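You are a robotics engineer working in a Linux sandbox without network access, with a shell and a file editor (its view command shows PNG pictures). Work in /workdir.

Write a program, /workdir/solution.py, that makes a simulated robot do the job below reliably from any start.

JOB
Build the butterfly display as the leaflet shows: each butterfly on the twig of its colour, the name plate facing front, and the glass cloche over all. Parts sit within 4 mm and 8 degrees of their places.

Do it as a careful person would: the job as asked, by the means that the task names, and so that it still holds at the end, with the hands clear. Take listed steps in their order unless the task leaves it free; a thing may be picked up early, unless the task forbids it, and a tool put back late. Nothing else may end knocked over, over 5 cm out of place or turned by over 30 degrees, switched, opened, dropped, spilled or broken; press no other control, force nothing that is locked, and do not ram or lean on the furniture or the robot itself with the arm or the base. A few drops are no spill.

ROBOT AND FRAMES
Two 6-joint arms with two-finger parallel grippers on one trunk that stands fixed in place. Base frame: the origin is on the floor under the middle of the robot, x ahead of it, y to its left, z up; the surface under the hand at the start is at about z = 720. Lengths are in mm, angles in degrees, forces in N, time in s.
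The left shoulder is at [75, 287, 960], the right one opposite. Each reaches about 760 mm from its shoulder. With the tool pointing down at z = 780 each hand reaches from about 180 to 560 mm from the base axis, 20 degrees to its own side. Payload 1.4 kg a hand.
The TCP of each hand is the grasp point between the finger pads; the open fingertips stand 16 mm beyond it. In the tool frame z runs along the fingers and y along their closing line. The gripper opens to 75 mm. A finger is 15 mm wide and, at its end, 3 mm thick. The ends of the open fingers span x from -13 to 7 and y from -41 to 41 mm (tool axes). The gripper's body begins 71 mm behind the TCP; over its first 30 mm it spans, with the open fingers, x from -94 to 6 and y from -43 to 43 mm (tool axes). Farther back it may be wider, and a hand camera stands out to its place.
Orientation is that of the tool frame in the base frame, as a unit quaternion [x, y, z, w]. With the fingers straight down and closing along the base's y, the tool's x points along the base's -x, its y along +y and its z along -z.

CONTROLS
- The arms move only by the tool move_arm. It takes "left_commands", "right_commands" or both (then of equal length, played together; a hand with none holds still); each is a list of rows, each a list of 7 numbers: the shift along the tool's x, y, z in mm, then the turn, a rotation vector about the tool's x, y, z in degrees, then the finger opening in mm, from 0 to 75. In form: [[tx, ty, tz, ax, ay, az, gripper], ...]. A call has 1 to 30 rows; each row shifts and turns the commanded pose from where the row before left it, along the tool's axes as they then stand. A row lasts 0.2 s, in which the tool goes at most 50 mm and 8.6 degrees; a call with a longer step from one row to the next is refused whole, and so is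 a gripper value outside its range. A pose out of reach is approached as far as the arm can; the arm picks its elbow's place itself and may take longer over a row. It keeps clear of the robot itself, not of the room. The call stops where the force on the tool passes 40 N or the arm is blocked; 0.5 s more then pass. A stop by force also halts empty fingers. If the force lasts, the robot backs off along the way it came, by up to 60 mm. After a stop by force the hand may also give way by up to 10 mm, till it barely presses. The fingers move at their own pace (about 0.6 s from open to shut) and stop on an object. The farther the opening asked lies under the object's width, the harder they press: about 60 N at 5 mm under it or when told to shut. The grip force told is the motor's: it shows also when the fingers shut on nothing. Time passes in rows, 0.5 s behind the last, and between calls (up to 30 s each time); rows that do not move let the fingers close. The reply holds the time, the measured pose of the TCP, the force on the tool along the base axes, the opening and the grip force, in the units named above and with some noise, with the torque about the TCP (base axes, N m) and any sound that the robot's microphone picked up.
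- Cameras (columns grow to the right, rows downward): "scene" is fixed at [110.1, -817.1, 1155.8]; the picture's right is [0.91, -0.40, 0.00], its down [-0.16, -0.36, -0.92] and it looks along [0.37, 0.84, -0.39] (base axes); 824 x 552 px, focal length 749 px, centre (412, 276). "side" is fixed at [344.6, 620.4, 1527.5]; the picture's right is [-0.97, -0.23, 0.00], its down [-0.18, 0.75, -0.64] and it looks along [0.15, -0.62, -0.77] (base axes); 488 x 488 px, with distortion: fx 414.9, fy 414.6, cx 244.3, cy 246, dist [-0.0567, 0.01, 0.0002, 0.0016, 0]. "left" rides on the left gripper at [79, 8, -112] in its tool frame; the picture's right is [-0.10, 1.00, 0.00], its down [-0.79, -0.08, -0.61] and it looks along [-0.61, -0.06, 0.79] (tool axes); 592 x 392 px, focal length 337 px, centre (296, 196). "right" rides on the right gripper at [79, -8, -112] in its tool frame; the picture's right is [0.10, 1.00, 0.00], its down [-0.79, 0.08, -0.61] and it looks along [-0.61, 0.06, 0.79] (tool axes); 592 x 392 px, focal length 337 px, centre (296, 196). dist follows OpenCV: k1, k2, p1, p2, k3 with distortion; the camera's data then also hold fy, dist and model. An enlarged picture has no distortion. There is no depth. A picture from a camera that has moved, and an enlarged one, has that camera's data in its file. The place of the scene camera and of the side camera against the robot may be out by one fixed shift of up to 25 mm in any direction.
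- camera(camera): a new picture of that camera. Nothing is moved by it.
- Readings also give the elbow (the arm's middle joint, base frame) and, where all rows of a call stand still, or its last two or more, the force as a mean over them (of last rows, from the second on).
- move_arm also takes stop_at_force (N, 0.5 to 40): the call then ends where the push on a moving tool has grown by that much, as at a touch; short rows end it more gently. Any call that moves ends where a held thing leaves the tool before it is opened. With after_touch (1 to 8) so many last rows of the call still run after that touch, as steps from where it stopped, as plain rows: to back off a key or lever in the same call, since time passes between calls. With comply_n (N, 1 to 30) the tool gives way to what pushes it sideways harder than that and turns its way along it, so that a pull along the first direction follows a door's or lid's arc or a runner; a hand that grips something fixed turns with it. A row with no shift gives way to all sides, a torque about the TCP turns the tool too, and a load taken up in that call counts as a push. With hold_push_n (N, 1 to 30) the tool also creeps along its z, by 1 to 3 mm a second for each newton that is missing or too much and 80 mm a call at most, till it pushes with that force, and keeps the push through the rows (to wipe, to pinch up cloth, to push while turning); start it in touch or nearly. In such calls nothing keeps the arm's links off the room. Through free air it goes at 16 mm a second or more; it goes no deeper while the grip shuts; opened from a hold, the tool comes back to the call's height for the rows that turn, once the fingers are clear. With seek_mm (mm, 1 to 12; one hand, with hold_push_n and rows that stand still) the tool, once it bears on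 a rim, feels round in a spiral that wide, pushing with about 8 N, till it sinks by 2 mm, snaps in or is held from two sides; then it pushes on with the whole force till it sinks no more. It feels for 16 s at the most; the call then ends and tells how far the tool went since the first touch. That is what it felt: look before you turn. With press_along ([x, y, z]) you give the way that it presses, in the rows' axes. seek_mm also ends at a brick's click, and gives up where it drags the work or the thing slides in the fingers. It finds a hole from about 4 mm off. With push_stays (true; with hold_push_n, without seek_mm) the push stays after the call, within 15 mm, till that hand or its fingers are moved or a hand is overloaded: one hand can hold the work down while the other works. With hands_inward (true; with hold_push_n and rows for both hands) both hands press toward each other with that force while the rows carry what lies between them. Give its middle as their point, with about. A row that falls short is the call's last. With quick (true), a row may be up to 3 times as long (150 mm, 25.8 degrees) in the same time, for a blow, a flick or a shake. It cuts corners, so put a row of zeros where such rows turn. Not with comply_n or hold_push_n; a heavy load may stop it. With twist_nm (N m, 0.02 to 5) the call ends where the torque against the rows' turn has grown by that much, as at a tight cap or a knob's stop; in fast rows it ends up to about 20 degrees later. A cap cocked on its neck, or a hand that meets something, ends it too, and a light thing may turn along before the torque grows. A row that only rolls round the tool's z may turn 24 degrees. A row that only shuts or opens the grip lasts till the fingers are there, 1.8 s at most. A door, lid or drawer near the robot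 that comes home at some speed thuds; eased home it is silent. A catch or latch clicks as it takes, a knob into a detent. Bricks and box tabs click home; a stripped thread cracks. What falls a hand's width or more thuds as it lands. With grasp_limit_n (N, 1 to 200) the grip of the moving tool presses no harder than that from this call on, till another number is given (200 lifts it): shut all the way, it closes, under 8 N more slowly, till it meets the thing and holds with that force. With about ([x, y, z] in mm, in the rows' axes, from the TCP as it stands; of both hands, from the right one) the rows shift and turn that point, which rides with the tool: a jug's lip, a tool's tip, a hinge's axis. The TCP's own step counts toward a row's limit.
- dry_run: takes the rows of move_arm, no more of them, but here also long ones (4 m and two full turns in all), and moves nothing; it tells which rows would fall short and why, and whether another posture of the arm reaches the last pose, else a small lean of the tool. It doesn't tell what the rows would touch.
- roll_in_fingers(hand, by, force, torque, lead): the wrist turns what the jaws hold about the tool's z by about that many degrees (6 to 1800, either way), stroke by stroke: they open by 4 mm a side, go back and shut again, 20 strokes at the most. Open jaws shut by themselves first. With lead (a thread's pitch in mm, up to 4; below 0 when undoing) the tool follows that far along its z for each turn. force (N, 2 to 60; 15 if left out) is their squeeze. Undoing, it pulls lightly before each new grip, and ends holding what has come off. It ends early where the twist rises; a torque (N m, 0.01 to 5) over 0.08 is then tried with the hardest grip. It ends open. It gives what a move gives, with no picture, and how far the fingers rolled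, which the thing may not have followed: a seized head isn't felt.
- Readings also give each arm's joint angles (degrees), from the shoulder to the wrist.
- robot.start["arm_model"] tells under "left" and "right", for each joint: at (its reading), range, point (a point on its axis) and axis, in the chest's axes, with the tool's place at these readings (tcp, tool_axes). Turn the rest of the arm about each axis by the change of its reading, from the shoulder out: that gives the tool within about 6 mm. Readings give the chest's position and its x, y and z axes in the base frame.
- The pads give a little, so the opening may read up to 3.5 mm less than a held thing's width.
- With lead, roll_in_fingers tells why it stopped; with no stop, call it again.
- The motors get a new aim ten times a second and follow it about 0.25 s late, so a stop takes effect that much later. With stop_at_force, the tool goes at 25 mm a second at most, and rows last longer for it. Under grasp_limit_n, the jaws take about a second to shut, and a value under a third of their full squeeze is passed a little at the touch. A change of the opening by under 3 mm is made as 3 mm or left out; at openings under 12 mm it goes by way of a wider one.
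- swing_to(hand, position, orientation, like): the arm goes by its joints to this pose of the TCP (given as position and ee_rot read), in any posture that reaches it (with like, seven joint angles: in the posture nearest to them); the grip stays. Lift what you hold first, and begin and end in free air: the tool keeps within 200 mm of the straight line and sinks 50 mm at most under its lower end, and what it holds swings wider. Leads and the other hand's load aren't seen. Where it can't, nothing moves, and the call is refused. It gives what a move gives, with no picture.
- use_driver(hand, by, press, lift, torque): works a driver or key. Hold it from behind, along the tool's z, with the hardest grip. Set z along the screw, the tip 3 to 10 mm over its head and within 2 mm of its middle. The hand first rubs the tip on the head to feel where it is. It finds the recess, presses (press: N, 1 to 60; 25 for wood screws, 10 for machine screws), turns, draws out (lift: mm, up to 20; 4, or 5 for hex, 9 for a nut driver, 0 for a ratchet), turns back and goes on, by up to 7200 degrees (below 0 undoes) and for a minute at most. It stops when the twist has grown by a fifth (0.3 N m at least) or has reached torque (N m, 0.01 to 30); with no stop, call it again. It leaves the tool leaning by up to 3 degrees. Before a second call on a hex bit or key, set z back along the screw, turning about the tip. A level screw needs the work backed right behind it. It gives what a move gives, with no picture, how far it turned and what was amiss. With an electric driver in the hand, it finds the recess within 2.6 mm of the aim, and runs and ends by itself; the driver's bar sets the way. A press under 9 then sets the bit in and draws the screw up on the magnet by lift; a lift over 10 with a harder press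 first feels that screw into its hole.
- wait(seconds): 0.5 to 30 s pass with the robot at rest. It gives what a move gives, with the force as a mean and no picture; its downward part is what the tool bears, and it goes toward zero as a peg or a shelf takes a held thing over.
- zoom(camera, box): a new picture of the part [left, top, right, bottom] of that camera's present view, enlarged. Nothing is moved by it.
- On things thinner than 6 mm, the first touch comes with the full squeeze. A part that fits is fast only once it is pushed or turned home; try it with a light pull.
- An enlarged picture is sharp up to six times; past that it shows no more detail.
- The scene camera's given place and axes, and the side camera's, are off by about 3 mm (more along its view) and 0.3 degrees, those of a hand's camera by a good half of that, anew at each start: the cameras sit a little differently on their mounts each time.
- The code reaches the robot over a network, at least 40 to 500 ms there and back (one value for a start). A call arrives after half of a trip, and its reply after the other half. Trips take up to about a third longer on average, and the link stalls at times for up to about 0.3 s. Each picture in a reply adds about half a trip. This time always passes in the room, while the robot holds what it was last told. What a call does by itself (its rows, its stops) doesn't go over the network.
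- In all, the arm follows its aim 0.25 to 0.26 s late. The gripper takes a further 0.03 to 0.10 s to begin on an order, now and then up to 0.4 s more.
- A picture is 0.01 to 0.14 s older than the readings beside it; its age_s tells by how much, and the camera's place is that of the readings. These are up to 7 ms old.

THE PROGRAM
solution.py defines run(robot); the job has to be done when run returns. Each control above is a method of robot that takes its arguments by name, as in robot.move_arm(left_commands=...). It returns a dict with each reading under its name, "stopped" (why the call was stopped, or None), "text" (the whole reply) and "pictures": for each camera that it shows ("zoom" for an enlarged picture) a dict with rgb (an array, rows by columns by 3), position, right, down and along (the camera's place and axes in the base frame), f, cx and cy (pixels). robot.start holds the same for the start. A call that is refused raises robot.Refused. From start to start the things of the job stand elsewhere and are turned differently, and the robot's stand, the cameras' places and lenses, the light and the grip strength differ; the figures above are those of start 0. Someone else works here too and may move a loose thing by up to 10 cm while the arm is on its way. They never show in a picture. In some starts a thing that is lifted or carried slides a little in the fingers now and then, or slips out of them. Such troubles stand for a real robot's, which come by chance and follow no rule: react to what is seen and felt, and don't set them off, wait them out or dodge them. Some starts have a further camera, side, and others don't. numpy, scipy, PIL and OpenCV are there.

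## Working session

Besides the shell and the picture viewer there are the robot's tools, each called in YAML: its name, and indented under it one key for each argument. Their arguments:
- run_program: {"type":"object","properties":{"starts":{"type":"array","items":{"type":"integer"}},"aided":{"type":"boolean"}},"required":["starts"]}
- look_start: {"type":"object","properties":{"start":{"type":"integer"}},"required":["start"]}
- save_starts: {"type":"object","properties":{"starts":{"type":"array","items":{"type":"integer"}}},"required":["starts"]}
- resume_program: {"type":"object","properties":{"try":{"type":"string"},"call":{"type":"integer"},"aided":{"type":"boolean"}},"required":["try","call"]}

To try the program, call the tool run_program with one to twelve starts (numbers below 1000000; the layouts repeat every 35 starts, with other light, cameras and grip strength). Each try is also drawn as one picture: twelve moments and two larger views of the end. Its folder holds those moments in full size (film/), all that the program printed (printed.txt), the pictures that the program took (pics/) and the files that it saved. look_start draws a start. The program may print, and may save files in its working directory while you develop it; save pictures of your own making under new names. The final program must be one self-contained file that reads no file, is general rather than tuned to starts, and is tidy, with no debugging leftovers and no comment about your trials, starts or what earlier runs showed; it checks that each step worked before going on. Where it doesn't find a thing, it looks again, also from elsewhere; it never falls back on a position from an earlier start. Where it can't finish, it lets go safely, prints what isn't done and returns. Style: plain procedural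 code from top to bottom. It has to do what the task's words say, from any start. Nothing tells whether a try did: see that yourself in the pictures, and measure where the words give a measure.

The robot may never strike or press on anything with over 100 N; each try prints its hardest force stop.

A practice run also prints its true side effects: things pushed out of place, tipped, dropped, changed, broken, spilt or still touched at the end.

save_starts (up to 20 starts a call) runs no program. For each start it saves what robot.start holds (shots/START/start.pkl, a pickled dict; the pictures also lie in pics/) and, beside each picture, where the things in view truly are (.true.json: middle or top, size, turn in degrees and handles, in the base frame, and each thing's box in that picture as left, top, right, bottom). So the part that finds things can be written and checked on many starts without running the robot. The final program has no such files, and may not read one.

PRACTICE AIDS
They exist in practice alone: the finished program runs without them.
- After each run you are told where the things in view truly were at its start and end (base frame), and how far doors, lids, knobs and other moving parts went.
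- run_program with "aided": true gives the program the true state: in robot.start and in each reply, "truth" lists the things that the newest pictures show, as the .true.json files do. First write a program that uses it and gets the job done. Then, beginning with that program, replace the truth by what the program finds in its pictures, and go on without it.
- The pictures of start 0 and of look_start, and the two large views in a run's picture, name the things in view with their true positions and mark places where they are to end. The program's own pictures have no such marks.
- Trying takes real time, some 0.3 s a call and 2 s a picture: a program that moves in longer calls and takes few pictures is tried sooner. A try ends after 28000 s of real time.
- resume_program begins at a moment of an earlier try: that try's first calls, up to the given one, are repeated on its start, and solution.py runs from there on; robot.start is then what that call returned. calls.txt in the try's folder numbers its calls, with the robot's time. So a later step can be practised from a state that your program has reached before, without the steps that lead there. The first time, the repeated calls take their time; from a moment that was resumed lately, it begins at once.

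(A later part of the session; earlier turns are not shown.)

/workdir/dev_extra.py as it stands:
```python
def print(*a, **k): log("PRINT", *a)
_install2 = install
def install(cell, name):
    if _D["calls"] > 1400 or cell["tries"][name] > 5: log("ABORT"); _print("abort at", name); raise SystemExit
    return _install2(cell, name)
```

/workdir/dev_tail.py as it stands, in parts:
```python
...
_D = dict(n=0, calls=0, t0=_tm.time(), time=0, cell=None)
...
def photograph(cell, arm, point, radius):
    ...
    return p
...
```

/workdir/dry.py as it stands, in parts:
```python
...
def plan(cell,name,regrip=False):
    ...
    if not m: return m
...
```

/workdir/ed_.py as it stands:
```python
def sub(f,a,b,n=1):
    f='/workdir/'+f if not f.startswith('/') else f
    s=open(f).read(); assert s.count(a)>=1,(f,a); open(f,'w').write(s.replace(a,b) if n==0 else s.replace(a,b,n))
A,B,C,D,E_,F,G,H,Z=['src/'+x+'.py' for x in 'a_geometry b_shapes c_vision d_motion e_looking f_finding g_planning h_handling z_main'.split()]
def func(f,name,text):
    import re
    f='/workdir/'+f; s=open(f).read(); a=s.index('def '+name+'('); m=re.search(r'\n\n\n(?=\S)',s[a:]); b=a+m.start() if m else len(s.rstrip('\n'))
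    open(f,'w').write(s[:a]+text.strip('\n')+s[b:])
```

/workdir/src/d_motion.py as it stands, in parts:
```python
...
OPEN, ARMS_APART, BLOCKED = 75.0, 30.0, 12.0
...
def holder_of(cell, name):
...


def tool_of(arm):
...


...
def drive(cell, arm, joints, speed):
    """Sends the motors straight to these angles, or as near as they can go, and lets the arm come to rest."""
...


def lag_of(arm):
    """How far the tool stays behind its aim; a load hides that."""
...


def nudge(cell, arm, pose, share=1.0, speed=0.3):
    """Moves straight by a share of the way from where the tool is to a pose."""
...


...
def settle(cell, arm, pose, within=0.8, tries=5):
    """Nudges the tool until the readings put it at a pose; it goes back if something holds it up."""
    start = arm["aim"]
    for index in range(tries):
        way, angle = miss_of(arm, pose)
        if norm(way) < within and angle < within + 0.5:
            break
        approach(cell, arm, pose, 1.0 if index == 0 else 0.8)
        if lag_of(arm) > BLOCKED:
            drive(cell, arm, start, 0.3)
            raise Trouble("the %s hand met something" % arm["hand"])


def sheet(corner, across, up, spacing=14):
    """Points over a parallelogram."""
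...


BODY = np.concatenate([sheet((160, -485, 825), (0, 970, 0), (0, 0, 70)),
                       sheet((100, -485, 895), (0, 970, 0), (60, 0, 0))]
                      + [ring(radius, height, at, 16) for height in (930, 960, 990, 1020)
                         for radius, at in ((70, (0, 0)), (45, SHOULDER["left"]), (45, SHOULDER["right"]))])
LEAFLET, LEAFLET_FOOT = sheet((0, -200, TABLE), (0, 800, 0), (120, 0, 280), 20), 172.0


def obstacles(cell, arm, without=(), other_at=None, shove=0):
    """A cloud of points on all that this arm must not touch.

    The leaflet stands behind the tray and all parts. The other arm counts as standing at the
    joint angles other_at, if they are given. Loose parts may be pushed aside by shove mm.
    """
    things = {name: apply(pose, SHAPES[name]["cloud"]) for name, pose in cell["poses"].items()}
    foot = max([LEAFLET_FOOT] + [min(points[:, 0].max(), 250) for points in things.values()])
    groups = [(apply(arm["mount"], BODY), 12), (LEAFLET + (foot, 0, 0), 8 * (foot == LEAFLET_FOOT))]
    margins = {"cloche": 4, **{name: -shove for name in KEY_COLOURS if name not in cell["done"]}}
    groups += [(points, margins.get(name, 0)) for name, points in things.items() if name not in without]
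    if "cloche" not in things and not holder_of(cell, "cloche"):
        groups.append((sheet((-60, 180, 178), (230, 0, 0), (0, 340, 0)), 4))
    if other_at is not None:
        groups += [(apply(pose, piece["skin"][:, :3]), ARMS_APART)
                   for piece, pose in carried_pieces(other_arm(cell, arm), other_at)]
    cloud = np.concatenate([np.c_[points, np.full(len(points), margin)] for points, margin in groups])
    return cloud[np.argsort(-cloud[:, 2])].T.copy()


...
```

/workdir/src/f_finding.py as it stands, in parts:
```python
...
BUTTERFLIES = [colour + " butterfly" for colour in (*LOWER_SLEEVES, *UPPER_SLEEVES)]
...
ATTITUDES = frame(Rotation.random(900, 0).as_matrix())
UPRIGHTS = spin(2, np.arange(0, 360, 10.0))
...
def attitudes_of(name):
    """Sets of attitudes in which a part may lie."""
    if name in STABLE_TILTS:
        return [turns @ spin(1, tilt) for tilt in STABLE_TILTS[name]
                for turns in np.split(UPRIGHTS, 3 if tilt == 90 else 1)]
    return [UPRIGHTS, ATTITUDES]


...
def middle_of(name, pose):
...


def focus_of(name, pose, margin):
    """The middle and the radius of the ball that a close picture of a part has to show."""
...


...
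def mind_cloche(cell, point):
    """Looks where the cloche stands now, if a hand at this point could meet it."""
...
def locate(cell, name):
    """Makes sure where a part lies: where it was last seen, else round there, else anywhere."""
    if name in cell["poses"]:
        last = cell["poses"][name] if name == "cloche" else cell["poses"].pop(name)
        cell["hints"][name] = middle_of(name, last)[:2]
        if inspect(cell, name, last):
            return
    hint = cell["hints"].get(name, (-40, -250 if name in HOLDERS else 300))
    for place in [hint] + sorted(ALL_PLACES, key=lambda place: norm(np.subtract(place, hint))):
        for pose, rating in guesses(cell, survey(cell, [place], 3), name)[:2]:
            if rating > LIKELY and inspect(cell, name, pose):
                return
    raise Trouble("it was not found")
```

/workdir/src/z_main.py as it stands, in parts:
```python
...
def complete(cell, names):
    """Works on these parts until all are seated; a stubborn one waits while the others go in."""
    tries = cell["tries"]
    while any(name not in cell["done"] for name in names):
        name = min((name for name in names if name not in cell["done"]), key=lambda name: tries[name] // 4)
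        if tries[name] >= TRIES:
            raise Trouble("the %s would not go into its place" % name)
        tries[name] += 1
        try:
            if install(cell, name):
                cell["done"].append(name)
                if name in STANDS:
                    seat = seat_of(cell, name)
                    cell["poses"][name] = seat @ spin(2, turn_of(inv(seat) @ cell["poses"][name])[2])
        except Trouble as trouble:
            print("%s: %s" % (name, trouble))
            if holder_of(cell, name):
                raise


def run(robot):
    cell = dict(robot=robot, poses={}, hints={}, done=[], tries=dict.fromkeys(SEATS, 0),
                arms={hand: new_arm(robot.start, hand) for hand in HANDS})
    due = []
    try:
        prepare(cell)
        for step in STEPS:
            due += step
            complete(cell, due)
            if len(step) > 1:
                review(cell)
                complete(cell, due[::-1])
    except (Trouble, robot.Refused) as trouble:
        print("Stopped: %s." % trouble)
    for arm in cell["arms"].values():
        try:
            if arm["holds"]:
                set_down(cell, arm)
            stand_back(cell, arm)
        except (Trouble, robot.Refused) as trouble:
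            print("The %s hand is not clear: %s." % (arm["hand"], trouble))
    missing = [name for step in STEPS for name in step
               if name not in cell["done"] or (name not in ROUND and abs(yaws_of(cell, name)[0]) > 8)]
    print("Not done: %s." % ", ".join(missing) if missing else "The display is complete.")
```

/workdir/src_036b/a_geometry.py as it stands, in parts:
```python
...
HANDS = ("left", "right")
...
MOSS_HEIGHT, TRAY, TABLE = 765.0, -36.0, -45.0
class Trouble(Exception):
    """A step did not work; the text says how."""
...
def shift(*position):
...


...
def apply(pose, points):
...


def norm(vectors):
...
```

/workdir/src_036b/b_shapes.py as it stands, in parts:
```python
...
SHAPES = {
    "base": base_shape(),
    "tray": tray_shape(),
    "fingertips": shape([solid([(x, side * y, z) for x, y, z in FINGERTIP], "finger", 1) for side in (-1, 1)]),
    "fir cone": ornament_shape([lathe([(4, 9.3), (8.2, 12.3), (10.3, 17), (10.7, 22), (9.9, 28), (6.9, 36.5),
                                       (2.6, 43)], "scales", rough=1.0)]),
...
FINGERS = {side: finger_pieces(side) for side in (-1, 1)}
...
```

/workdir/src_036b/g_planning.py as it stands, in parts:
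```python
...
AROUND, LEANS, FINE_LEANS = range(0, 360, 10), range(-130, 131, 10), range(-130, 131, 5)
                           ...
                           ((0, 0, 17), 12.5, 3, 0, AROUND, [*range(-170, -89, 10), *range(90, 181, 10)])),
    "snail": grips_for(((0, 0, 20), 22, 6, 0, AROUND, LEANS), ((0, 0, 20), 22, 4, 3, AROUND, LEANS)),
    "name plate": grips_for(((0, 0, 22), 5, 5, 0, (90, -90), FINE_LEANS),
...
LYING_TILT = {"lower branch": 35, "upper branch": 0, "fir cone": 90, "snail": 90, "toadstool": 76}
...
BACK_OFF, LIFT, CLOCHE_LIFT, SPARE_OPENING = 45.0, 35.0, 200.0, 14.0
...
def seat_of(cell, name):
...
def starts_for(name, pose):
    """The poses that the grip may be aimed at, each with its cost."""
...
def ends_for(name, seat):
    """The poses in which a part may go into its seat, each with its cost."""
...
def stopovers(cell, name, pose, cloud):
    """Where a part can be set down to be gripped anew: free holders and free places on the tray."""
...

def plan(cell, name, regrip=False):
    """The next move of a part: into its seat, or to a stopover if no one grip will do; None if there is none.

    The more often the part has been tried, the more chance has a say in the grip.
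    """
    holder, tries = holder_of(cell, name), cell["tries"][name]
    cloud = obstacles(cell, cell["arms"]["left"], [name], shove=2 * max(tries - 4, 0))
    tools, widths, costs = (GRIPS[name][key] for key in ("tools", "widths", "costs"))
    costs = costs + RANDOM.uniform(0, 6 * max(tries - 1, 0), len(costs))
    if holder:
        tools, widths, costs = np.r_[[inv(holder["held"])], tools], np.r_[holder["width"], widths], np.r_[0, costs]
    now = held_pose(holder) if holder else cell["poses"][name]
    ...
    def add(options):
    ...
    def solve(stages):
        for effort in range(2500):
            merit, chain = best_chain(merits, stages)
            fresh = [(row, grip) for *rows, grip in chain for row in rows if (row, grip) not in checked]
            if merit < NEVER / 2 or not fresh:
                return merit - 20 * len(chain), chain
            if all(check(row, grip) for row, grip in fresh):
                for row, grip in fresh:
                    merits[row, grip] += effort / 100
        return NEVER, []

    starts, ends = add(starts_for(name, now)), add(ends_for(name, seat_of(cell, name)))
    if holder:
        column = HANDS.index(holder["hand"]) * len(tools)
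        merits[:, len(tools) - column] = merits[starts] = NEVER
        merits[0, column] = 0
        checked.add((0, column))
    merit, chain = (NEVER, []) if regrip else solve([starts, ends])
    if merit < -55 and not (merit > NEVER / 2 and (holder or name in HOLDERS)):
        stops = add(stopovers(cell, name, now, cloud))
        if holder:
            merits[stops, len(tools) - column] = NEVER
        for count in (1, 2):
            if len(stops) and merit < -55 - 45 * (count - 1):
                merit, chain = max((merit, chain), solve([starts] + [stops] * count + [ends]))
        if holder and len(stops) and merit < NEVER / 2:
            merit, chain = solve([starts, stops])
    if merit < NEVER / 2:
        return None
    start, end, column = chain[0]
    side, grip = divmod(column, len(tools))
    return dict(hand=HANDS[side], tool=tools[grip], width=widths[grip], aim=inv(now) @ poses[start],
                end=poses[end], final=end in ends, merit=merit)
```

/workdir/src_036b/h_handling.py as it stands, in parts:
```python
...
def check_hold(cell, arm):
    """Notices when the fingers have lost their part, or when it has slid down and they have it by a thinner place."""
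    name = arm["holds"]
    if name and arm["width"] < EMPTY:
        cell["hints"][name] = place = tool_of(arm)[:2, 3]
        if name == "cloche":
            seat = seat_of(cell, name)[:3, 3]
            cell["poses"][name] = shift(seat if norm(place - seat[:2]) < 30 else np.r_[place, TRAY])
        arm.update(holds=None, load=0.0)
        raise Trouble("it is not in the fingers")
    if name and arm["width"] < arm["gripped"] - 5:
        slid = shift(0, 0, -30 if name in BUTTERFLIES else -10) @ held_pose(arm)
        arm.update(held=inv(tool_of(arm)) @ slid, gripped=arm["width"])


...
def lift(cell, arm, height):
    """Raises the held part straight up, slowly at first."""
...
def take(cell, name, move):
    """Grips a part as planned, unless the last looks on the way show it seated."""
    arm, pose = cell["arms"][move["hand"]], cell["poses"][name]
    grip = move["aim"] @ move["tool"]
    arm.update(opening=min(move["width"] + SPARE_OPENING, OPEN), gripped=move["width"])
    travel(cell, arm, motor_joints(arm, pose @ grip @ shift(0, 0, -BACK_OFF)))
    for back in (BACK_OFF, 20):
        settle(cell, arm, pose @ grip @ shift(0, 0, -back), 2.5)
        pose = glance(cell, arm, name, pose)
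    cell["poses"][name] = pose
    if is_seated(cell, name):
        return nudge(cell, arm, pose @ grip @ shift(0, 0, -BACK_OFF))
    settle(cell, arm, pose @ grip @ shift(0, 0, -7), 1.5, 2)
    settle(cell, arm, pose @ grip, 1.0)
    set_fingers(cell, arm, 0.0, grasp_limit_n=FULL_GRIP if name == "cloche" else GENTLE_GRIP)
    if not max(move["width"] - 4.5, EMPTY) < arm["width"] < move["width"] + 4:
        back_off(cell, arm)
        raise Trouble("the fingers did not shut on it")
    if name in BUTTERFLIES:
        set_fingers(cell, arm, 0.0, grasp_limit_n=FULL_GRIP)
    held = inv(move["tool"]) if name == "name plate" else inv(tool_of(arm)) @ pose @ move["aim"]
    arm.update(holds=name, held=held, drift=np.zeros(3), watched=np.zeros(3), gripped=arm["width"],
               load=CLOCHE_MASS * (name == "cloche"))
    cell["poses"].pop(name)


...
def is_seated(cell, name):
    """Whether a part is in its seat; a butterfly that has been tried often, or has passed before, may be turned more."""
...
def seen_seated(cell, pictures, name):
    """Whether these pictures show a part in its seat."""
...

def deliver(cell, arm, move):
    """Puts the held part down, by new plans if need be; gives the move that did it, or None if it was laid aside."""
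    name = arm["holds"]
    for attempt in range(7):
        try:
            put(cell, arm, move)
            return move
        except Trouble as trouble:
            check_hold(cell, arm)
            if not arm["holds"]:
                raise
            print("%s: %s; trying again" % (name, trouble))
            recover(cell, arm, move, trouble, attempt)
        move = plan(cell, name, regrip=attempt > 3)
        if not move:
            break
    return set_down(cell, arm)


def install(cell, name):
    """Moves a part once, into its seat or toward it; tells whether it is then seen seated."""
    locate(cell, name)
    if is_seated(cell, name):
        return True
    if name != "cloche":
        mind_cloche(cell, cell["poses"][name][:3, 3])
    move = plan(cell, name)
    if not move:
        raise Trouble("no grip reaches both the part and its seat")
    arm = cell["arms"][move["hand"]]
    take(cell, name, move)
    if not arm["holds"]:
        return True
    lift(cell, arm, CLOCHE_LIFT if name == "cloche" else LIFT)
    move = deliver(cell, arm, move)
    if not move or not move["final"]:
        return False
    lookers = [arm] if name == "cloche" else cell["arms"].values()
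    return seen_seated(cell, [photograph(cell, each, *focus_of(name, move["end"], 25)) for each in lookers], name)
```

```bash
cd /workdir && export OMP_NUM_THREADS=1 && cat > e1.py <<'E'
from ed_ import *
# butterflies face front
sub(F,'''    """Sets of attitudes in which a part may lie."""''','''    """Sets of attitudes in which a part may lie; a butterfly's sides look alike, so it is taken to face front."""''')
sub(F,'''    return [UPRIGHTS, ATTITUDES]''','''    return [turns[turns[:, 0, 0] > 0] if name in BUTTERFLIES else turns for turns in (UPRIGHTS, ATTITUDES)]''')
# lip and bumps
sub(D,'''LEAFLET, LEAFLET_FOOT = sheet((0, -200, TABLE), (0, 800, 0), (120, 0, 280), 20), 172.0''',
'''LEAFLET, LEAFLET_FOOT = sheet((0, -200, TABLE), (0, 800, 0), (120, 0, 280), 20), 172.0
LIP, LIP_FOOT = sheet((-21, -500, TABLE + 6), (21, 0, 0), (0, 1100, 0), 3), -185.0''')
sub(D,'''    The leaflet stands behind the tray and all parts. The other arm counts as standing at the
    joint angles other_at, if they are given. Loose parts may be pushed aside by shove mm.''',
'''    The leaflet stands behind the tray and all parts, and the table's lip runs before them. The other arm counts
    as standing at the joint angles other_at, if they are given. Loose parts may be pushed aside by shove mm.''')
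sub(D,'''    groups = [(apply(arm["mount"], BODY), 12), (LEAFLET + (foot, 0, 0), 8 * (foot == LEAFLET_FOOT))]
''','''    front = min([LIP_FOOT] + [points[points[:, 2] < TRAY, 0].min(initial=0) for points in things.values()])
    groups = [(apply(arm["mount"], BODY), 12), (LEAFLET + (foot, 0, 0), 8 * (foot == LEAFLET_FOOT)),
              (LIP + (front - 1, 0, 0), -shove), *((points, -shove) for points in cell["bumps"])]
''')
sub(D,'''    """Nudges the tool until the readings put it at a pose; it goes back if something holds it up."""''',
'''    """Nudges the tool until the readings put it at a pose; if something holds it up, it notes where and goes back."""''')
sub(D,'''        if lag_of(arm) > BLOCKED:
            drive(cell, arm, start, 0.3)''','''        if lag_of(arm) > BLOCKED:
            cell["bumps"] += [apply(tool_of(arm), sheet((-7, side * arm["width"] / 2, 17), (14, 0, 0), (0, side * 6, 0), 3))
                              for side in FINGERS if not arm["holds"]]
            drive(cell, arm, start, 0.3)''')
sub(Z,'''hints={}, done=[],''','''hints={}, bumps=[], done=[],''')
sub(Z,'''                cell["done"].append(name)
''','''                cell.update(done=cell["done"] + [name], bumps=[])
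''')
sub(Z,'''            if holder_of(cell, name):
                raise''','''            if any(arm["holds"] for arm in cell["arms"].values()):
                raise''')
sub(G,'((0, 0, 20), 22, 4, 3, AROUND, LEANS)','((0, 0, 20), 22, 4, 9, AROUND, LEANS)')
# making room
sub(G,'''def plan(cell, name, regrip=False):''','''def plan(cell, name, regrip=False, away_from=None):''')
sub(G,'''    The more often the part has been tried, more''' if 0 else '''    The more often the part has been tried, the more chance has a say in the grip.''',
'''    With away_from, a point, it only goes to a stopover well away from that.
    The more often the part has been tried, the more chance has a say in the grip.''')
sub(G,'''    starts, ends = add(starts_for(name, now)), add(ends_for(name, seat_of(cell, name)))
''','''    if away_from is None:
        goals = ends_for(name, seat_of(cell, name))
    else:
        goals = [goal for goal in stopovers(cell, name, now, cloud) if norm(middle_of(name, goal[0]) - away_from) > 130]
    starts, ends = add(starts_for(name, now)), add(goals)
''')
sub(G,'''        for effort in range(2500):''','''        for effort in range(2500 * all(map(len, stages))):''')
sub(G,'if len(stops) and merit < -55 - 45','if merit < -55 - 45')
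sub(G,'if holder and len(stops) and merit','if holder and merit')
sub(G,'''end=poses[end], final=end in ends, merit=merit)''','''end=poses[end], final=end in ends and away_from is None, away_from=away_from, merit=merit)''')
sub(H,'move = plan(cell, name, regrip=attempt > 3)','move = plan(cell, name, attempt > 3, move["away_from"])')
func(H,'install','''
def make_room(cell, name):
    """Moves the nearest loose part away from one that cannot be gripped where it lies."""
    point = middle_of(name, cell["poses"][name])
    gaps = {other: norm(apply(pose, SHAPES[other]["cloud"]) - point).min() for other, pose in cell["poses"].items()
            if other in LYING_TILT and other not in (name, *cell["done"])}
    for other in sorted((other for other in gaps if gaps[other] < 70), key=gaps.get):
        locate(cell, other)
        move = plan(cell, other, away_from=point)
        if move:
            if take(cell, other, move):
                deliver(cell, move)
            return


def install(cell, name):
    """Moves a part once, into its seat or toward it; tells whether it is then seen seated."""
    locate(cell, name)
    if is_seated(cell, name):
        return True
    if name != "cloche":
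        mind_cloche(cell, cell["poses"][name][:3, 3])
    move = plan(cell, name)
    if not move:
        if cell["tries"][name] > 1:
            make_room(cell, name)
        raise Trouble("no grip reaches both the part and its seat")
    if not take(cell, name, move):
        return True
    move = deliver(cell, move)
    if not move or not move["final"]:
        return False
    lookers = [move["hand"]] if name == "cloche" else HANDS
    pictures = [photograph(cell, cell["arms"][hand], *focus_of(name, move["end"], 25)) for hand in lookers]
    return seen_seated(cell, pictures, name)
''')
sub(H,'''    """Grips a part as planned, unless the last looks on the way show it seated."""''','''    """Grips and lifts a part as planned, unless the last looks on the way show it seated; tells whether it did."""''')
sub(H,'''        return nudge(cell, arm, pose @ grip @ shift(0, 0, -BACK_OFF))
''','''        nudge(cell, arm, pose @ grip @ shift(0, 0, -BACK_OFF))
        return False
''')
sub(H,'''    cell["poses"].pop(name)
''','''    cell["poses"].pop(name)
    lift(cell, arm, CLOCHE_LIFT if name == "cloche" else LIFT)
    return True
''')
sub(H,'''def deliver(cell, arm, move):''','''def deliver(cell, move):''')
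sub(H,'''    name = arm["holds"]
    for attempt in range(7):''','''    arm = cell["arms"][move["hand"]]
    name = arm["holds"]
    for attempt in range(7):''')
E
python3 e1.py; cat dev_tail.py; cat build.py; grep -n "take\|deliver\|lift\|cell *=" dry.py
```

```text
# ======================================================= development logging
import pickle as _pk, time as _tm, traceback as _tb, os as _os
np.set_printoptions(precision=2, suppress=True, linewidth=200)
_D = dict(n=0, calls=0, t0=_tm.time(), time=0, cell=None)
_LOG = open("log.txt", "w", buffering=1)
import builtins as _bi
def log(*a): _bi.print("[%d %.0fs]" % (_D["calls"], _D["time"]), *a, file=_LOG)
def _show(pose): return np.r_[pose[:3, 3], turn_of(pose)]
class _Proxy:
    def __init__(s, r): s.r = r; s.start = r.start; s.Refused = r.Refused
    def __getattr__(s, name):
        def f(**k):
            r = getattr(s.r, name)(**k); _D["calls"] += 1; _D["reply"] = r; _D["time"] = r.get("time", _D["time"])
            if name == "move_arm":
                h = "left" if "left_commands" in k else "right"
                _D.setdefault("moves", []).append((_D["calls"], h, k, {a: b for a, b in r.items() if a != "pictures"}, _D["cell"]["arms"][h]["command"].copy()))
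                odd = [l for l in r["text"].split("\n") if ":" not in l or any(w in l.lower() for w in ("reach", "short", "sound", "heard", "thud", "click", "seek", "felt"))]
                if r["stopped"] or odd: log("   !", h, r["stopped"], odd)
            return r
        return f
_PIECES = {id(p): i for i, p in enumerate([*FINGERS[-1], *FINGERS[1], *PALM, *ARM_PIECES.values()])}
_photograph = photograph
def photograph(cell, arm, point, radius):
    p = _photograph(cell, arm, point, radius); p["n"] = _D["calls"]; shot = _D["reply"]["pictures"]["zoom"]
    cv2.imwrite("p%04d.png" % p["n"], shot["rgb"][:, :, ::-1])
    _pk.dump(dict(shot={a: b for a, b in shot.items() if a != "rgb"}, pose=p["pose"], hand=arm["hand"], point=point, radius=radius, arms=cell["arms"], poses=cell["poses"],
                  blockers=[(_PIECES[id(a)], p["pose"] @ b) for a, b in p["fingers"]] + [(_PIECES[id(a)], b) for a, b in p["other_arm"]]), open("p%04d.pkl" % p["n"], "wb"))
    return p
def _trace(name, fmt):
    g = globals().get(name)
    if g is None: return
    def f(*a, **k):
        t = _tm.time()
        try: r = g(*a, **k)
        except Trouble as e: log(name, "TROUBLE", e); raise
        try: log(name, fmt(r, *a, **k), "(%.1fs)" % (_tm.time() - t))
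        except Exception as e: log(name, "fmt error", repr(e))
        return r
    globals()[name] = f
def _record(pictures, name, pose):
    _D.setdefault("fits", []).append((_D["calls"], [p.get("n") for p in pictures], [dict(name=name, pose=pose)], [p["pose"] for p in pictures]))
    return "#%d %s" % (len(_D["fits"]) - 1, [p.get("n") for p in pictures])
_fit_edges = fit_edges
def fit_edges(pictures, name, *a, **k):
    r = _fit_edges(pictures, name, *a, **k); _D["last"] = (_D.get("last", []) + [r])[-14:]; return r
def _match_text(r, cell, pictures, name, pose, doubt, slack=None):
    f = [f for f in _D["last"] if np.allclose(f["pose"], r[0])][0]
    return "%s %s %s d%s r%.2f s%.2f" % (_record(f["pictures"], name, r[0]), name, _show(r[0]).round(1), np.r_[r[0][:3, 3] - pose[:3, 3], turn_of(r[0] @ inv(pose))].round(1), r[1], f["support"])
def _reg_text(r, cell, pictures, host, blockers=()):
    if r is None: return "%s %s NONE" % (_record(pictures, host, cell["poses"][host]), host)
    c = cell["poses"][host][:3, 3]
    return "%s %s s%.2f tilt %.1f yaw %.1f %s" % (_record(r, host, cell["poses"][host]), host, _D["last"][-1]["support"], tilt_of(cell["poses"][host]), turn_of(cell["poses"][host])[2], " ".join(str((apply(a["pose"] @ inv(b["pose"]), c) - c).round(1)) for a, b in zip(r, pictures)))
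_match = match
_trace("match", _match_text)
_trace("registered", _reg_text)
_trace("fit_held", lambda r, cell, pictures, name, start: "%s s%.2f d%s" % (_record(r["pictures"], name, r["pose"]).split(" [")[0], r["support"], _show(inv(start) @ r["pose"]).round(1)))
_trace("observe", lambda r, cell, arm, host, place: "off %s drift %s" % (_show(inv(cell["poses"][host] @ place) @ r[0]).round(1), r[1].round(1)))
_trace("follow_base", lambda r, cell, pictures: "%s fit %s s%.2f" % (_show(cell["poses"]["base"]).round(1), _show(_D["last"][-1]["pose"]).round(1), _D["last"][-1]["support"]))
_guesses, _loud = guesses, match
def guesses(cell, pictures, name):
    global match
    match = _match
    try: g = _guesses(cell, pictures, name)
    finally: match = _loud
    log("guesses", name, np.array([x[1] for x in g]), (middle_of(name, g[0][0]).round(), "tilt %.0f" % tilt_of(g[0][0])) if g else None); return g
def _grip_text(T):
    y = heading(T[:, 1]) - 90; d = spin(2, -y) @ T
    return "%s y%.0f p%.0f" % ((T @ [0, 0, 14, 1])[:3].round().astype(int), wrap(y), np.degrees(np.arctan2(d[0, 2], -d[2, 2])))
_trace("plan", lambda m, cell, name, regrip=False: m and "%s merit %.0f %s %s %s" % (name, m["merit"] + 20, m["hand"], _grip_text(m["tool"]), "" if m["final"] else "STOP HANDOVER" if m["end"] is None else "STOP %s" % _show(m["end"]).round()))
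_trace("plan_hand_over", lambda r, cell, giver: "%s w%.0f %s at %s" % (r[1]["hand"], r[1]["width"], _grip_text(r[1]["tool"]), _show(r[0]).round()))
_trace("take", lambda r, cell, name, move: "width %.1f" % cell["arms"][move["hand"]]["width"])
_trace("sink", lambda r, cell, arm, host, place, entry: "%s" % (held_pose(arm)[:3, 3] - (cell["poses"][host] @ place)[:3, 3]).round(1))
_trace("is_seated", lambda r, cell, name: "%s %s %s" % (name, r, _show(inv(seat_of(cell, name)) @ cell["poses"][name]).round(1)))
for _n in ("put", "locate", "set_down", "review"): _trace(_n, lambda r, *a, **k: "")
_install = install
def install(cell, name):
    _pk.dump({k: v for k, v in cell.items() if k != "robot"}, open("cp%04d.pkl" % _D["calls"], "wb")); log("=====", name)
    return _install(cell, name)
_print = _bi.print
def print(*a, **k):
    if "file" not in k: log("PRINT", *a)
    _print(*a, **k)
_trace("calibrate", lambda r, cell, arm: (r, arm["hand"], arm["offsets"], arm["lead"], _show(arm["mount"]), _show(inv(arm["lens"]) @ arm["camera"])))
_new_arm = new_arm
_send = send
def send(cell, *a, **k):
    _D["cell"] = cell
    return _send(cell, *a, **k)
exec(open("/workdir/dev_extra.py").read())
_run = run
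def run(robot):
    try: _run(_Proxy(robot))
    except SystemExit: pass
    except Exception: log(_tb.format_exc()); print(_tb.format_exc().strip().split("\n")[-1])
    finally:
        _pk.dump({k: _D.get(k) for k in ("fits", "moves")}, open("log.pkl", "wb"))
        print("calls", _D["calls"], "robot time %.0f" % _D["time"], "real %.0f" % (_tm.time() - _D["t0"]), "cpu %.0f" % _tm.process_time(), "rss", __import__("resource").getrusage(0).ru_maxrss // 1024)
# build.py [final] [resume RUN START CALL]
import glob,sys,base64
s=''.join(open(f).read() for f in sorted(glob.glob('/workdir/src/*.py')))
if 'final' not in sys.argv:
    extra=open('/workdir/dev_extra.py').read()
    if 'resume' in sys.argv:
        r,st,c=map(int,sys.argv[sys.argv.index('resume')+1:][:3])
        f=glob.glob(f'/workdir/runs/{r:03d}_start{st}*/cp{c:04d}.pkl')[0]
        extra+=f'\nimport base64\ndef prepare(cell):\n    cell.update(_pk.loads(base64.b64decode({base64.b64encode(open(f,"rb").read())!r}))); _D["calls"]={c}; _D["cell"]=cell\n    for a in cell["arms"].values(): a.setdefault("gripped",0); a.setdefault("lead",np.zeros(2)); a.setdefault("drift",np.zeros(3)); a.setdefault("aim",joints_for(a["hand"],a["command"])); a.setdefault("friction",np.zeros(6)); a.setdefault("watched",np.zeros(3))\n'
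        extra+='def new_arm(*a): return None\n'
        extra+=f'_review = review\ndef review(cell):\n    if _D["calls"] > {c}: _review(cell)\n'
    s+=open('/workdir/dev_tail.py').read().replace('exec(open("/workdir/dev_extra.py").read())',extra)
open('/workdir/solution.py','w').write(s); print(len(s.split('\n')),'lines')
7:    def __init__(s,cell): s.cell=cell; s.cmd={h:a['command'].copy() for h,a in cell['arms'].items()}; s.read={h:links(h,a['joints'])[-1] for h,a in cell['arms'].items()}; s.w={h:75. for h in HANDS}; s.calls=0; s.rows=0; s.pics=0; s.worst=[]
41:    cell=pickle.load(open(f,'rb')); cell.update(hints={},tries=dict.fromkeys(SEATS,0)); cell.setdefault('done',[])
```

```bash
cd /workdir && export OMP_NUM_THREADS=1 && sed -i 's/lambda m, cell, name, regrip=False:/lambda m, cell, name, *a, **k:/' dev_tail.py && sed -i 's/cell.update(hints={},/cell.update(bumps=[],hints={},/' dry.py && sed -i 's/_D.get("last", \[\]) + \[r\])\[-14:\]/_D.get("last", []) + [r])[-16:]/' dev_tail.py && cat dry.py
```

```text
# offline flow test: kinematic fake robot, stubbed vision.  dry.py cellfile...
exec(open("/workdir/devlib.py").read())
import traceback
G=globals()
class Fake:
    class Refused(Exception): pass
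    def __init__(s,cell): s.cell=cell; s.cmd={h:a['command'].copy() for h,a in cell['arms'].items()}; s.read={h:links(h,a['joints'])[-1] for h,a in cell['arms'].items()}; s.w={h:75. for h in HANDS}; s.calls=0; s.rows=0; s.pics=0; s.worst=[]
    def move_arm(s,left_commands=None,right_commands=None,**k):
        h='left' if left_commands else 'right'; rows=left_commands or right_commands; s.calls+=1; s.rows+=len(rows); arm=s.cell['arms'][h]
        assert len(rows)<=30
        for r in rows:
            assert norm(np.array(r[:3]))<=50 and norm(np.array(r[3:6]))<=8.6 and 0<=r[6]<=75,r
            s.cmd[h]=s.cmd[h]@twist(np.array(r[:6])); s.w[h]=r[6] if r[6]>0 else arm['gripped']-(0 if arm['holds'] else 1)
        j=joints_for(h,s.cmd[h]); assert joint_room(j)>-4,j
        out=dict(stopped=None,text='')
        s.read[h]=links(h,j-arm['friction']+give(arm,j))[-1]
        for x in HANDS: out.update({x+'_position':s.read[x][:3,3],x+'_ee_rot':Rotation.from_matrix(s.read[x][:3,:3]).as_quat(),x+'_width':s.w[x]})
        return out
def photograph(cell,arm,point,radius):
    cell['robot'].pics+=1
    return dict(pose=tool_of(arm)@arm['camera'],other_arm=[],adrift=False)
def match(cell,pictures,name,pose,doubt,slack=None): return pose,0.8
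def registered(cell,pictures,host,blockers=()): return pictures
def fit_held(cell,pictures,name,start): return dict(pose=start,support=.8,found=np.array([80.,80]),sought=np.array([90.,90]))
def follow_base(cell,pictures): pass
def guesses(cell,pictures,name): return []
def outline(*a): return [range(99)]
def cloche_guess(cell,pictures): return None,0
def desc(T):
    y=heading(T[:,1])-90; d=spin(2,-y)@T
    return '%s y%.0f p%.0f'%((T@[0,0,12,1])[:3].round().astype(int),wrap(y),np.degrees(np.arctan2(d[0,2],-d[2,2])))
_plan=plan
def plan(cell,name,regrip=False):
    t=time.time(); m=_plan(cell,name,regrip)
    if not m: return m
    OUT.append('%s %.0f%s %s'%(name[:4],m['merit']+20,m['hand'][0],desc(m['tool']).split('] ')[1])+('' if m['final'] else ' ->STOP%s t%.0f'%(middle_of(name,m['end']).round(),tilt_of(m['end'])))+(' %.0fs'%(time.time()-t) if time.time()-t>3 else '')); return m
def print(*a): OUT.append('<<'+' '.join(map(str,a))+'>>')
OUT=[]
import builtins
def load(f):
    cell=pickle.load(open(f,'rb')); cell.update(bumps=[],hints={},tries=dict.fromkeys(SEATS,0)); cell.setdefault('done',[])
    for a in cell['arms'].values(): a.setdefault('gripped',0); a.setdefault('lead',np.zeros(2)); a.setdefault('command',links(a['hand'],a['joints'])[-1]); a.setdefault('drift',np.zeros(3)); a.setdefault('aim',a['joints']); a.setdefault('friction',np.zeros(6)); a.setdefault('watched',np.zeros(3))
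    cell['robot']=Fake(cell); return cell
def go(cell,steps=STEPS):
    due=[]; t=time.time(); OUT.clear()
    try:
        for step in steps:
            due+=step; complete(cell,due)
            if len(step)>1: review(cell)
        for a in cell['arms'].values(): stand_back(cell,a)
    except Trouble as e: print('STOP',e)
    except Exception: print(traceback.format_exc()[-400:])
    r=cell['robot']; return '%.0fs calls %d rows %d pics %d: '%(time.time()-t,r.calls,r.rows,r.pics)+' | '.join(OUT)
if __name__=='__main__':
    for f in sys.argv[1:]:
        if '/' in f and not f.endswith('pkl'): r,s=map(int,f.split('/')); f=sorted(glob.glob(rundir((r,s))+'/cp*.pkl'))[0]
        elif not f.endswith('pkl'): f=f'v/cell{f}.pkl'
        builtins.print(f[-24:],go(load(f)),flush=True)
```

```bash
cd /workdir && export OMP_NUM_THREADS=1 && sed -i 's/^def plan(cell,name,regrip=False):/def plan(cell,name,*a,**k):/; s/m=_plan(cell,name,regrip)/m=_plan(cell,name,*a,**k)/' dry.py && (timeout 550 python3 dry.py runs/040_start224/cp0151.pkl 40/224 40/267 | cut -c1-700 & timeout 550 python3 dry.py 40/151 36/151 40/220 | cut -c1-500; wait); ls v/cell*.pkl | wc -l
```

```text
/040_start224/cp0151.pkl 36s calls 389 rows 2792 pics 259: <<snail: no grip reaches both the part and its seat>> | lowe 2l y-10 p0 ->STOP[-150.  111.   -5.] t0 | <<snail: no grip reaches both the part and its seat>> | snai -37l y-110 p60 7s | toad -3l y150 p-40 | name -4r y90 p0 | lowe 2r y50 p0 | blue -2r y90 p0 | whit -3r y-79 p0 | gree -1r y90 p0 | oran -1r y90 p0 | uppe -2l y0 p45 | pink -2r y90 p10 | yell -3r y79 p0 | purp -4r y-79 p-5 | teal -2r y-79 p0 | red  -2r y-90 p-15 | cloc -2l y-60 p65
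/040_start224/cp0077.pkl 23s calls 383 rows 2679 pics 262: fir  2r y-70 p10 | snai -11l y-60 p20 | toad -2l y150 p-40 | name -5r y90 p0 | lowe 2r y-50 p0 | blue -2r y90 p0 | whit -3r y-79 p0 | gree -1r y90 p0 | oran -1r y90 p0 | uppe -1l y0 p45 | pink -2r y90 p10 | yell -3r y79 p0 | purp -4r y-79 p-5 | teal -2r y-79 p0 | red  -2r y-90 p-15 | cloc -2l y-60 p65
/040_start267/cp0075.pkl 20s calls 388 rows 2686 pics 262: fir  -1l y170 p40 | snai -19r y-160 p-40 | toad 1l y-20 p-20 | name -2r y90 p0 | lowe 0r y-20 p30 | blue -3r y-79 p-5 | whit -7r y-90 p-20 | gree -1r y-90 p-10 | oran -1r y90 p0 | uppe -26l y-105 p60 | pink -7r y90 p25 | yell -3r y-79 p0 | purp -5r y-90 p-15 | teal -1r y-90 p-10 | red  -3r y-90 p-15 | cloc -3l y-60 p70
/040_start151/cp0075.pkl 25s calls 399 rows 2786 pics 267: fir  -1l y80 p30 | snai -4l y120 p-30 | toad -56l y10 p120 ->STOP[-150. -125.  -27.] t76 | toad -6r y-180 p-50 | name -2r y90 p0 | lowe 1r y130 p-20 | blue -5r y90 p20 | whit -8r y79 p25 | gree -4r y-90 p-15 | oran 0r y90 p0 | uppe -3l y15 p60 | pink -9r y90 p30 | yell -4r y79 p15 | purp -4r y-79 p-15 | teal -4r y-90 p-25 | red  -3r y-79 p-10 | cloc -3l y-50 p70
/036_start151/cp0075.pkl 33s calls 417 rows 2898 pics 272: fir  -0l y80 p30 | snai -2l y-60 p30 | toad -50r y-150 p-130 ->STOP[ 120. -420.  -17.] t156 6s | toad -34r y-180 p-110 ->STOP[-150. -125.  -27.] t76 3s | toad -5r y0 p60 | name -5r y90 p0 | lowe 1r y130 p-20 | blue -6r y90 p20 | whit -8r y79 p25 | gree -5r y90 p20 | oran 0r y90 p0 | uppe -3l y15 p60 | pink -8r y90 p30 | yell -4r y79 p15 | purp -5r y-79 p-10 | teal -3r y-79 p-10 | red  -3r y-79 p-10 | cloc -3l y-50 p70
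/040_start220/cp0075.pkl 24s calls 401 rows 2657 pics 266: fir  -0l y-170 p30 | snai -1l y0 p30 | toad 1l y10 p-10 | name -5r y90 p20 | lowe -20l y90 p30 ->STOP[-150.  111.  -12.] t35 | lowe -1l y-10 p30 | blue -15r y79 p40 | whit -19r y-90 p-30 | gree -18r y-90 p-25 | oran -14r y79 p25 | uppe -1l y0 p45 | pink -22l y-79 p50 | yell -17r y79 p30 | purp -12r y-90 p-20 | teal -12r y-90 p-25 | red  -14r y79 p40 | cloc -3l y-30 p70
7
```

```bash
cd /workdir && python3 - <<'E'
s=open('build.py').read()
s=s.replace("    s+=open('/workdir/dev_tail.py')","""    for a in sys.argv:
        if a.startswith('until='): extra=extra.replace('if _D["calls"] > 1400','if name.startswith("%s") or _D["calls"] > 1400'%a[6:])
    s+=open('/workdir/dev_tail.py')""")
open('build.py','w').write(s)
E
sed -i 's/cell\["tries"\]\[name\] > 5/cell["tries"][name] > 7/' dev_extra.py; python3 build.py resume 40 224 151 until=blue
```

```text
2495 lines
```

resume_program:
  try: "040_start224"
  call: 151

```text
start 224: the program ran to its end; ended at 795 s after 274 calls; force stops 0; side effects: none; picture: runs/041_start224/film.png
truly, at the start (base frame, mm): round cloche base middle [422.0, -100.0, 747.0], turned -90.0 degrees; lower branch middle [353.0, 90.0, 765.0], turned -90.0 degrees; blue butterfly middle [402.0, -360.0, 763.0], turned -90.0 degrees; orange butterfly middle [477.0, -390.0, 763.0], turned -90.0 degrees; white butterfly middle [327.0, -405.0, 763.0], turned -90.0 degrees; green butterfly middle [477.0, -240.0, 763.0], turned -90.0 degrees; upper branch middle [560.0, 96.0, 764.0], turned -104.0 degrees; yellow butterfly middle [327.0, -480.0, 763.0], turned -90.0 degrees; red butterfly middle [477.0, -315.0, 763.0], turned -90.0 degrees; pink butterfly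 middle [327.0, -330.0, 763.0], turned -90.0 degrees; teal butterfly middle [402.0, -435.0, 763.0], turned -90.0 degrees; purple butterfly middle [402.0, -285.0, 763.0], turned -90.0 degrees; snail shell middle [349.0, 180.0, 744.0], turned -177.0 degrees; toadstool middle [326.0, 427.0, 729.0], turned -167.0 degrees; fir cone middle [274.0, 125.0, 751.0], turned 148.0 degrees; butterfly name plate middle [282.0, -100.0, 748.0], turned -90.0 degrees
truly, at the end (base frame, mm): round cloche base middle [422.0, -100.0, 747.0], turned -90.0 degrees; lower branch middle [442.0, -100.0, 784.0], turned -90.0 degrees; blue butterfly middle [402.0, -360.0, 763.0], turned -90.0 degrees; orange butterfly middle [477.0, -390.0, 763.0], turned -90.0 degrees; white butterfly middle [327.0, -405.0, 763.0], turned -90.0 degrees; green butterfly middle [477.0, -240.0, 763.0], turned -90.0 degrees; upper branch middle [560.0, 95.0, 764.0], turned -103.0 degrees; yellow butterfly middle [327.0, -480.0, 763.0], turned -90.0 degrees; red butterfly middle [477.0, -315.0, 763.0], turned -90.0 degrees; pink butterfly middle [327.0, -330.0, 763.0], turned -90.0 degrees; teal butterfly middle [402.0, -435.0, 763.0], turned -90.0 degrees; purple butterfly middle [402.0, -285.0, 763.0], turned -90.0 degrees; snail shell middle [388.0, -100.0, 773.0], turned 125.0 degrees; toadstool middle [388.0, -57.0, 778.0], turned -16.0 degrees; fir cone middle [388.0, -144.0, 779.0], turned -34.0 degrees; butterfly name plate middle [362.0, -100.0, 771.0], turned -90.0 degrees
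abort at blue butterfly
```

```bash
cd /workdir && grep -hE "DROP|PRINT|ABORT| ! |plan |is_seated lower" runs/041_start224/log.txt | cut -c1-150; rm -rf src_040; cp -r src src_040; python3 build.py
```

```text
[161 328s] plan None (3.3s)
[165 339s] plan lower branch merit 2 left [ 0  0 46] y-10 p0 STOP [-147.  127.  -36.    1.    0. -100.] (2.2s)
[169 347s] is_seated lower branch False [-88.9 190.6 -18.8   0.3   0.6   0.1] (0.0s)
[180 368s] PRINT snail: no grip reaches both the part and its seat
[191 390s] plan toadstool merit -0 left [ 2 -1 31] y150 p-40  (0.4s)
[237 470s] plan name plate merit 2 right [ 0  0 19] y90 p0  (0.0s)
[279 538s] plan snail merit -58 left [-1 -3 18] y-110 p60  (13.1s)
[317 607s] PRINT snail: it does not go in; trying again
[319 610s] plan None (2.7s)
[336 649s] plan snail merit -22 left [-1 -1 18] y-130 p40  (1.0s)
[388 736s] is_seated lower branch False [-156.7  122.1  -18.7   42.8   22.6  -89.9] (0.0s)
[392 745s] plan lower branch merit -1 right [ 1 -3 47] y110 p-30  (0.2s)
[398 756s] is_seated lower branch False [-156.4  122.5  -20.1   42.8   22.5  -89.9] (0.0s)
[425 794s] is_seated lower branch True [-0.5 -0.3 -0.1 -0.2  0.1  0.2] (0.0s)
[425 794s] ABORT
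[425 794s] PRINT calls 425 robot time 794 real 684 cpu 74 rss 417
2486 lines
```

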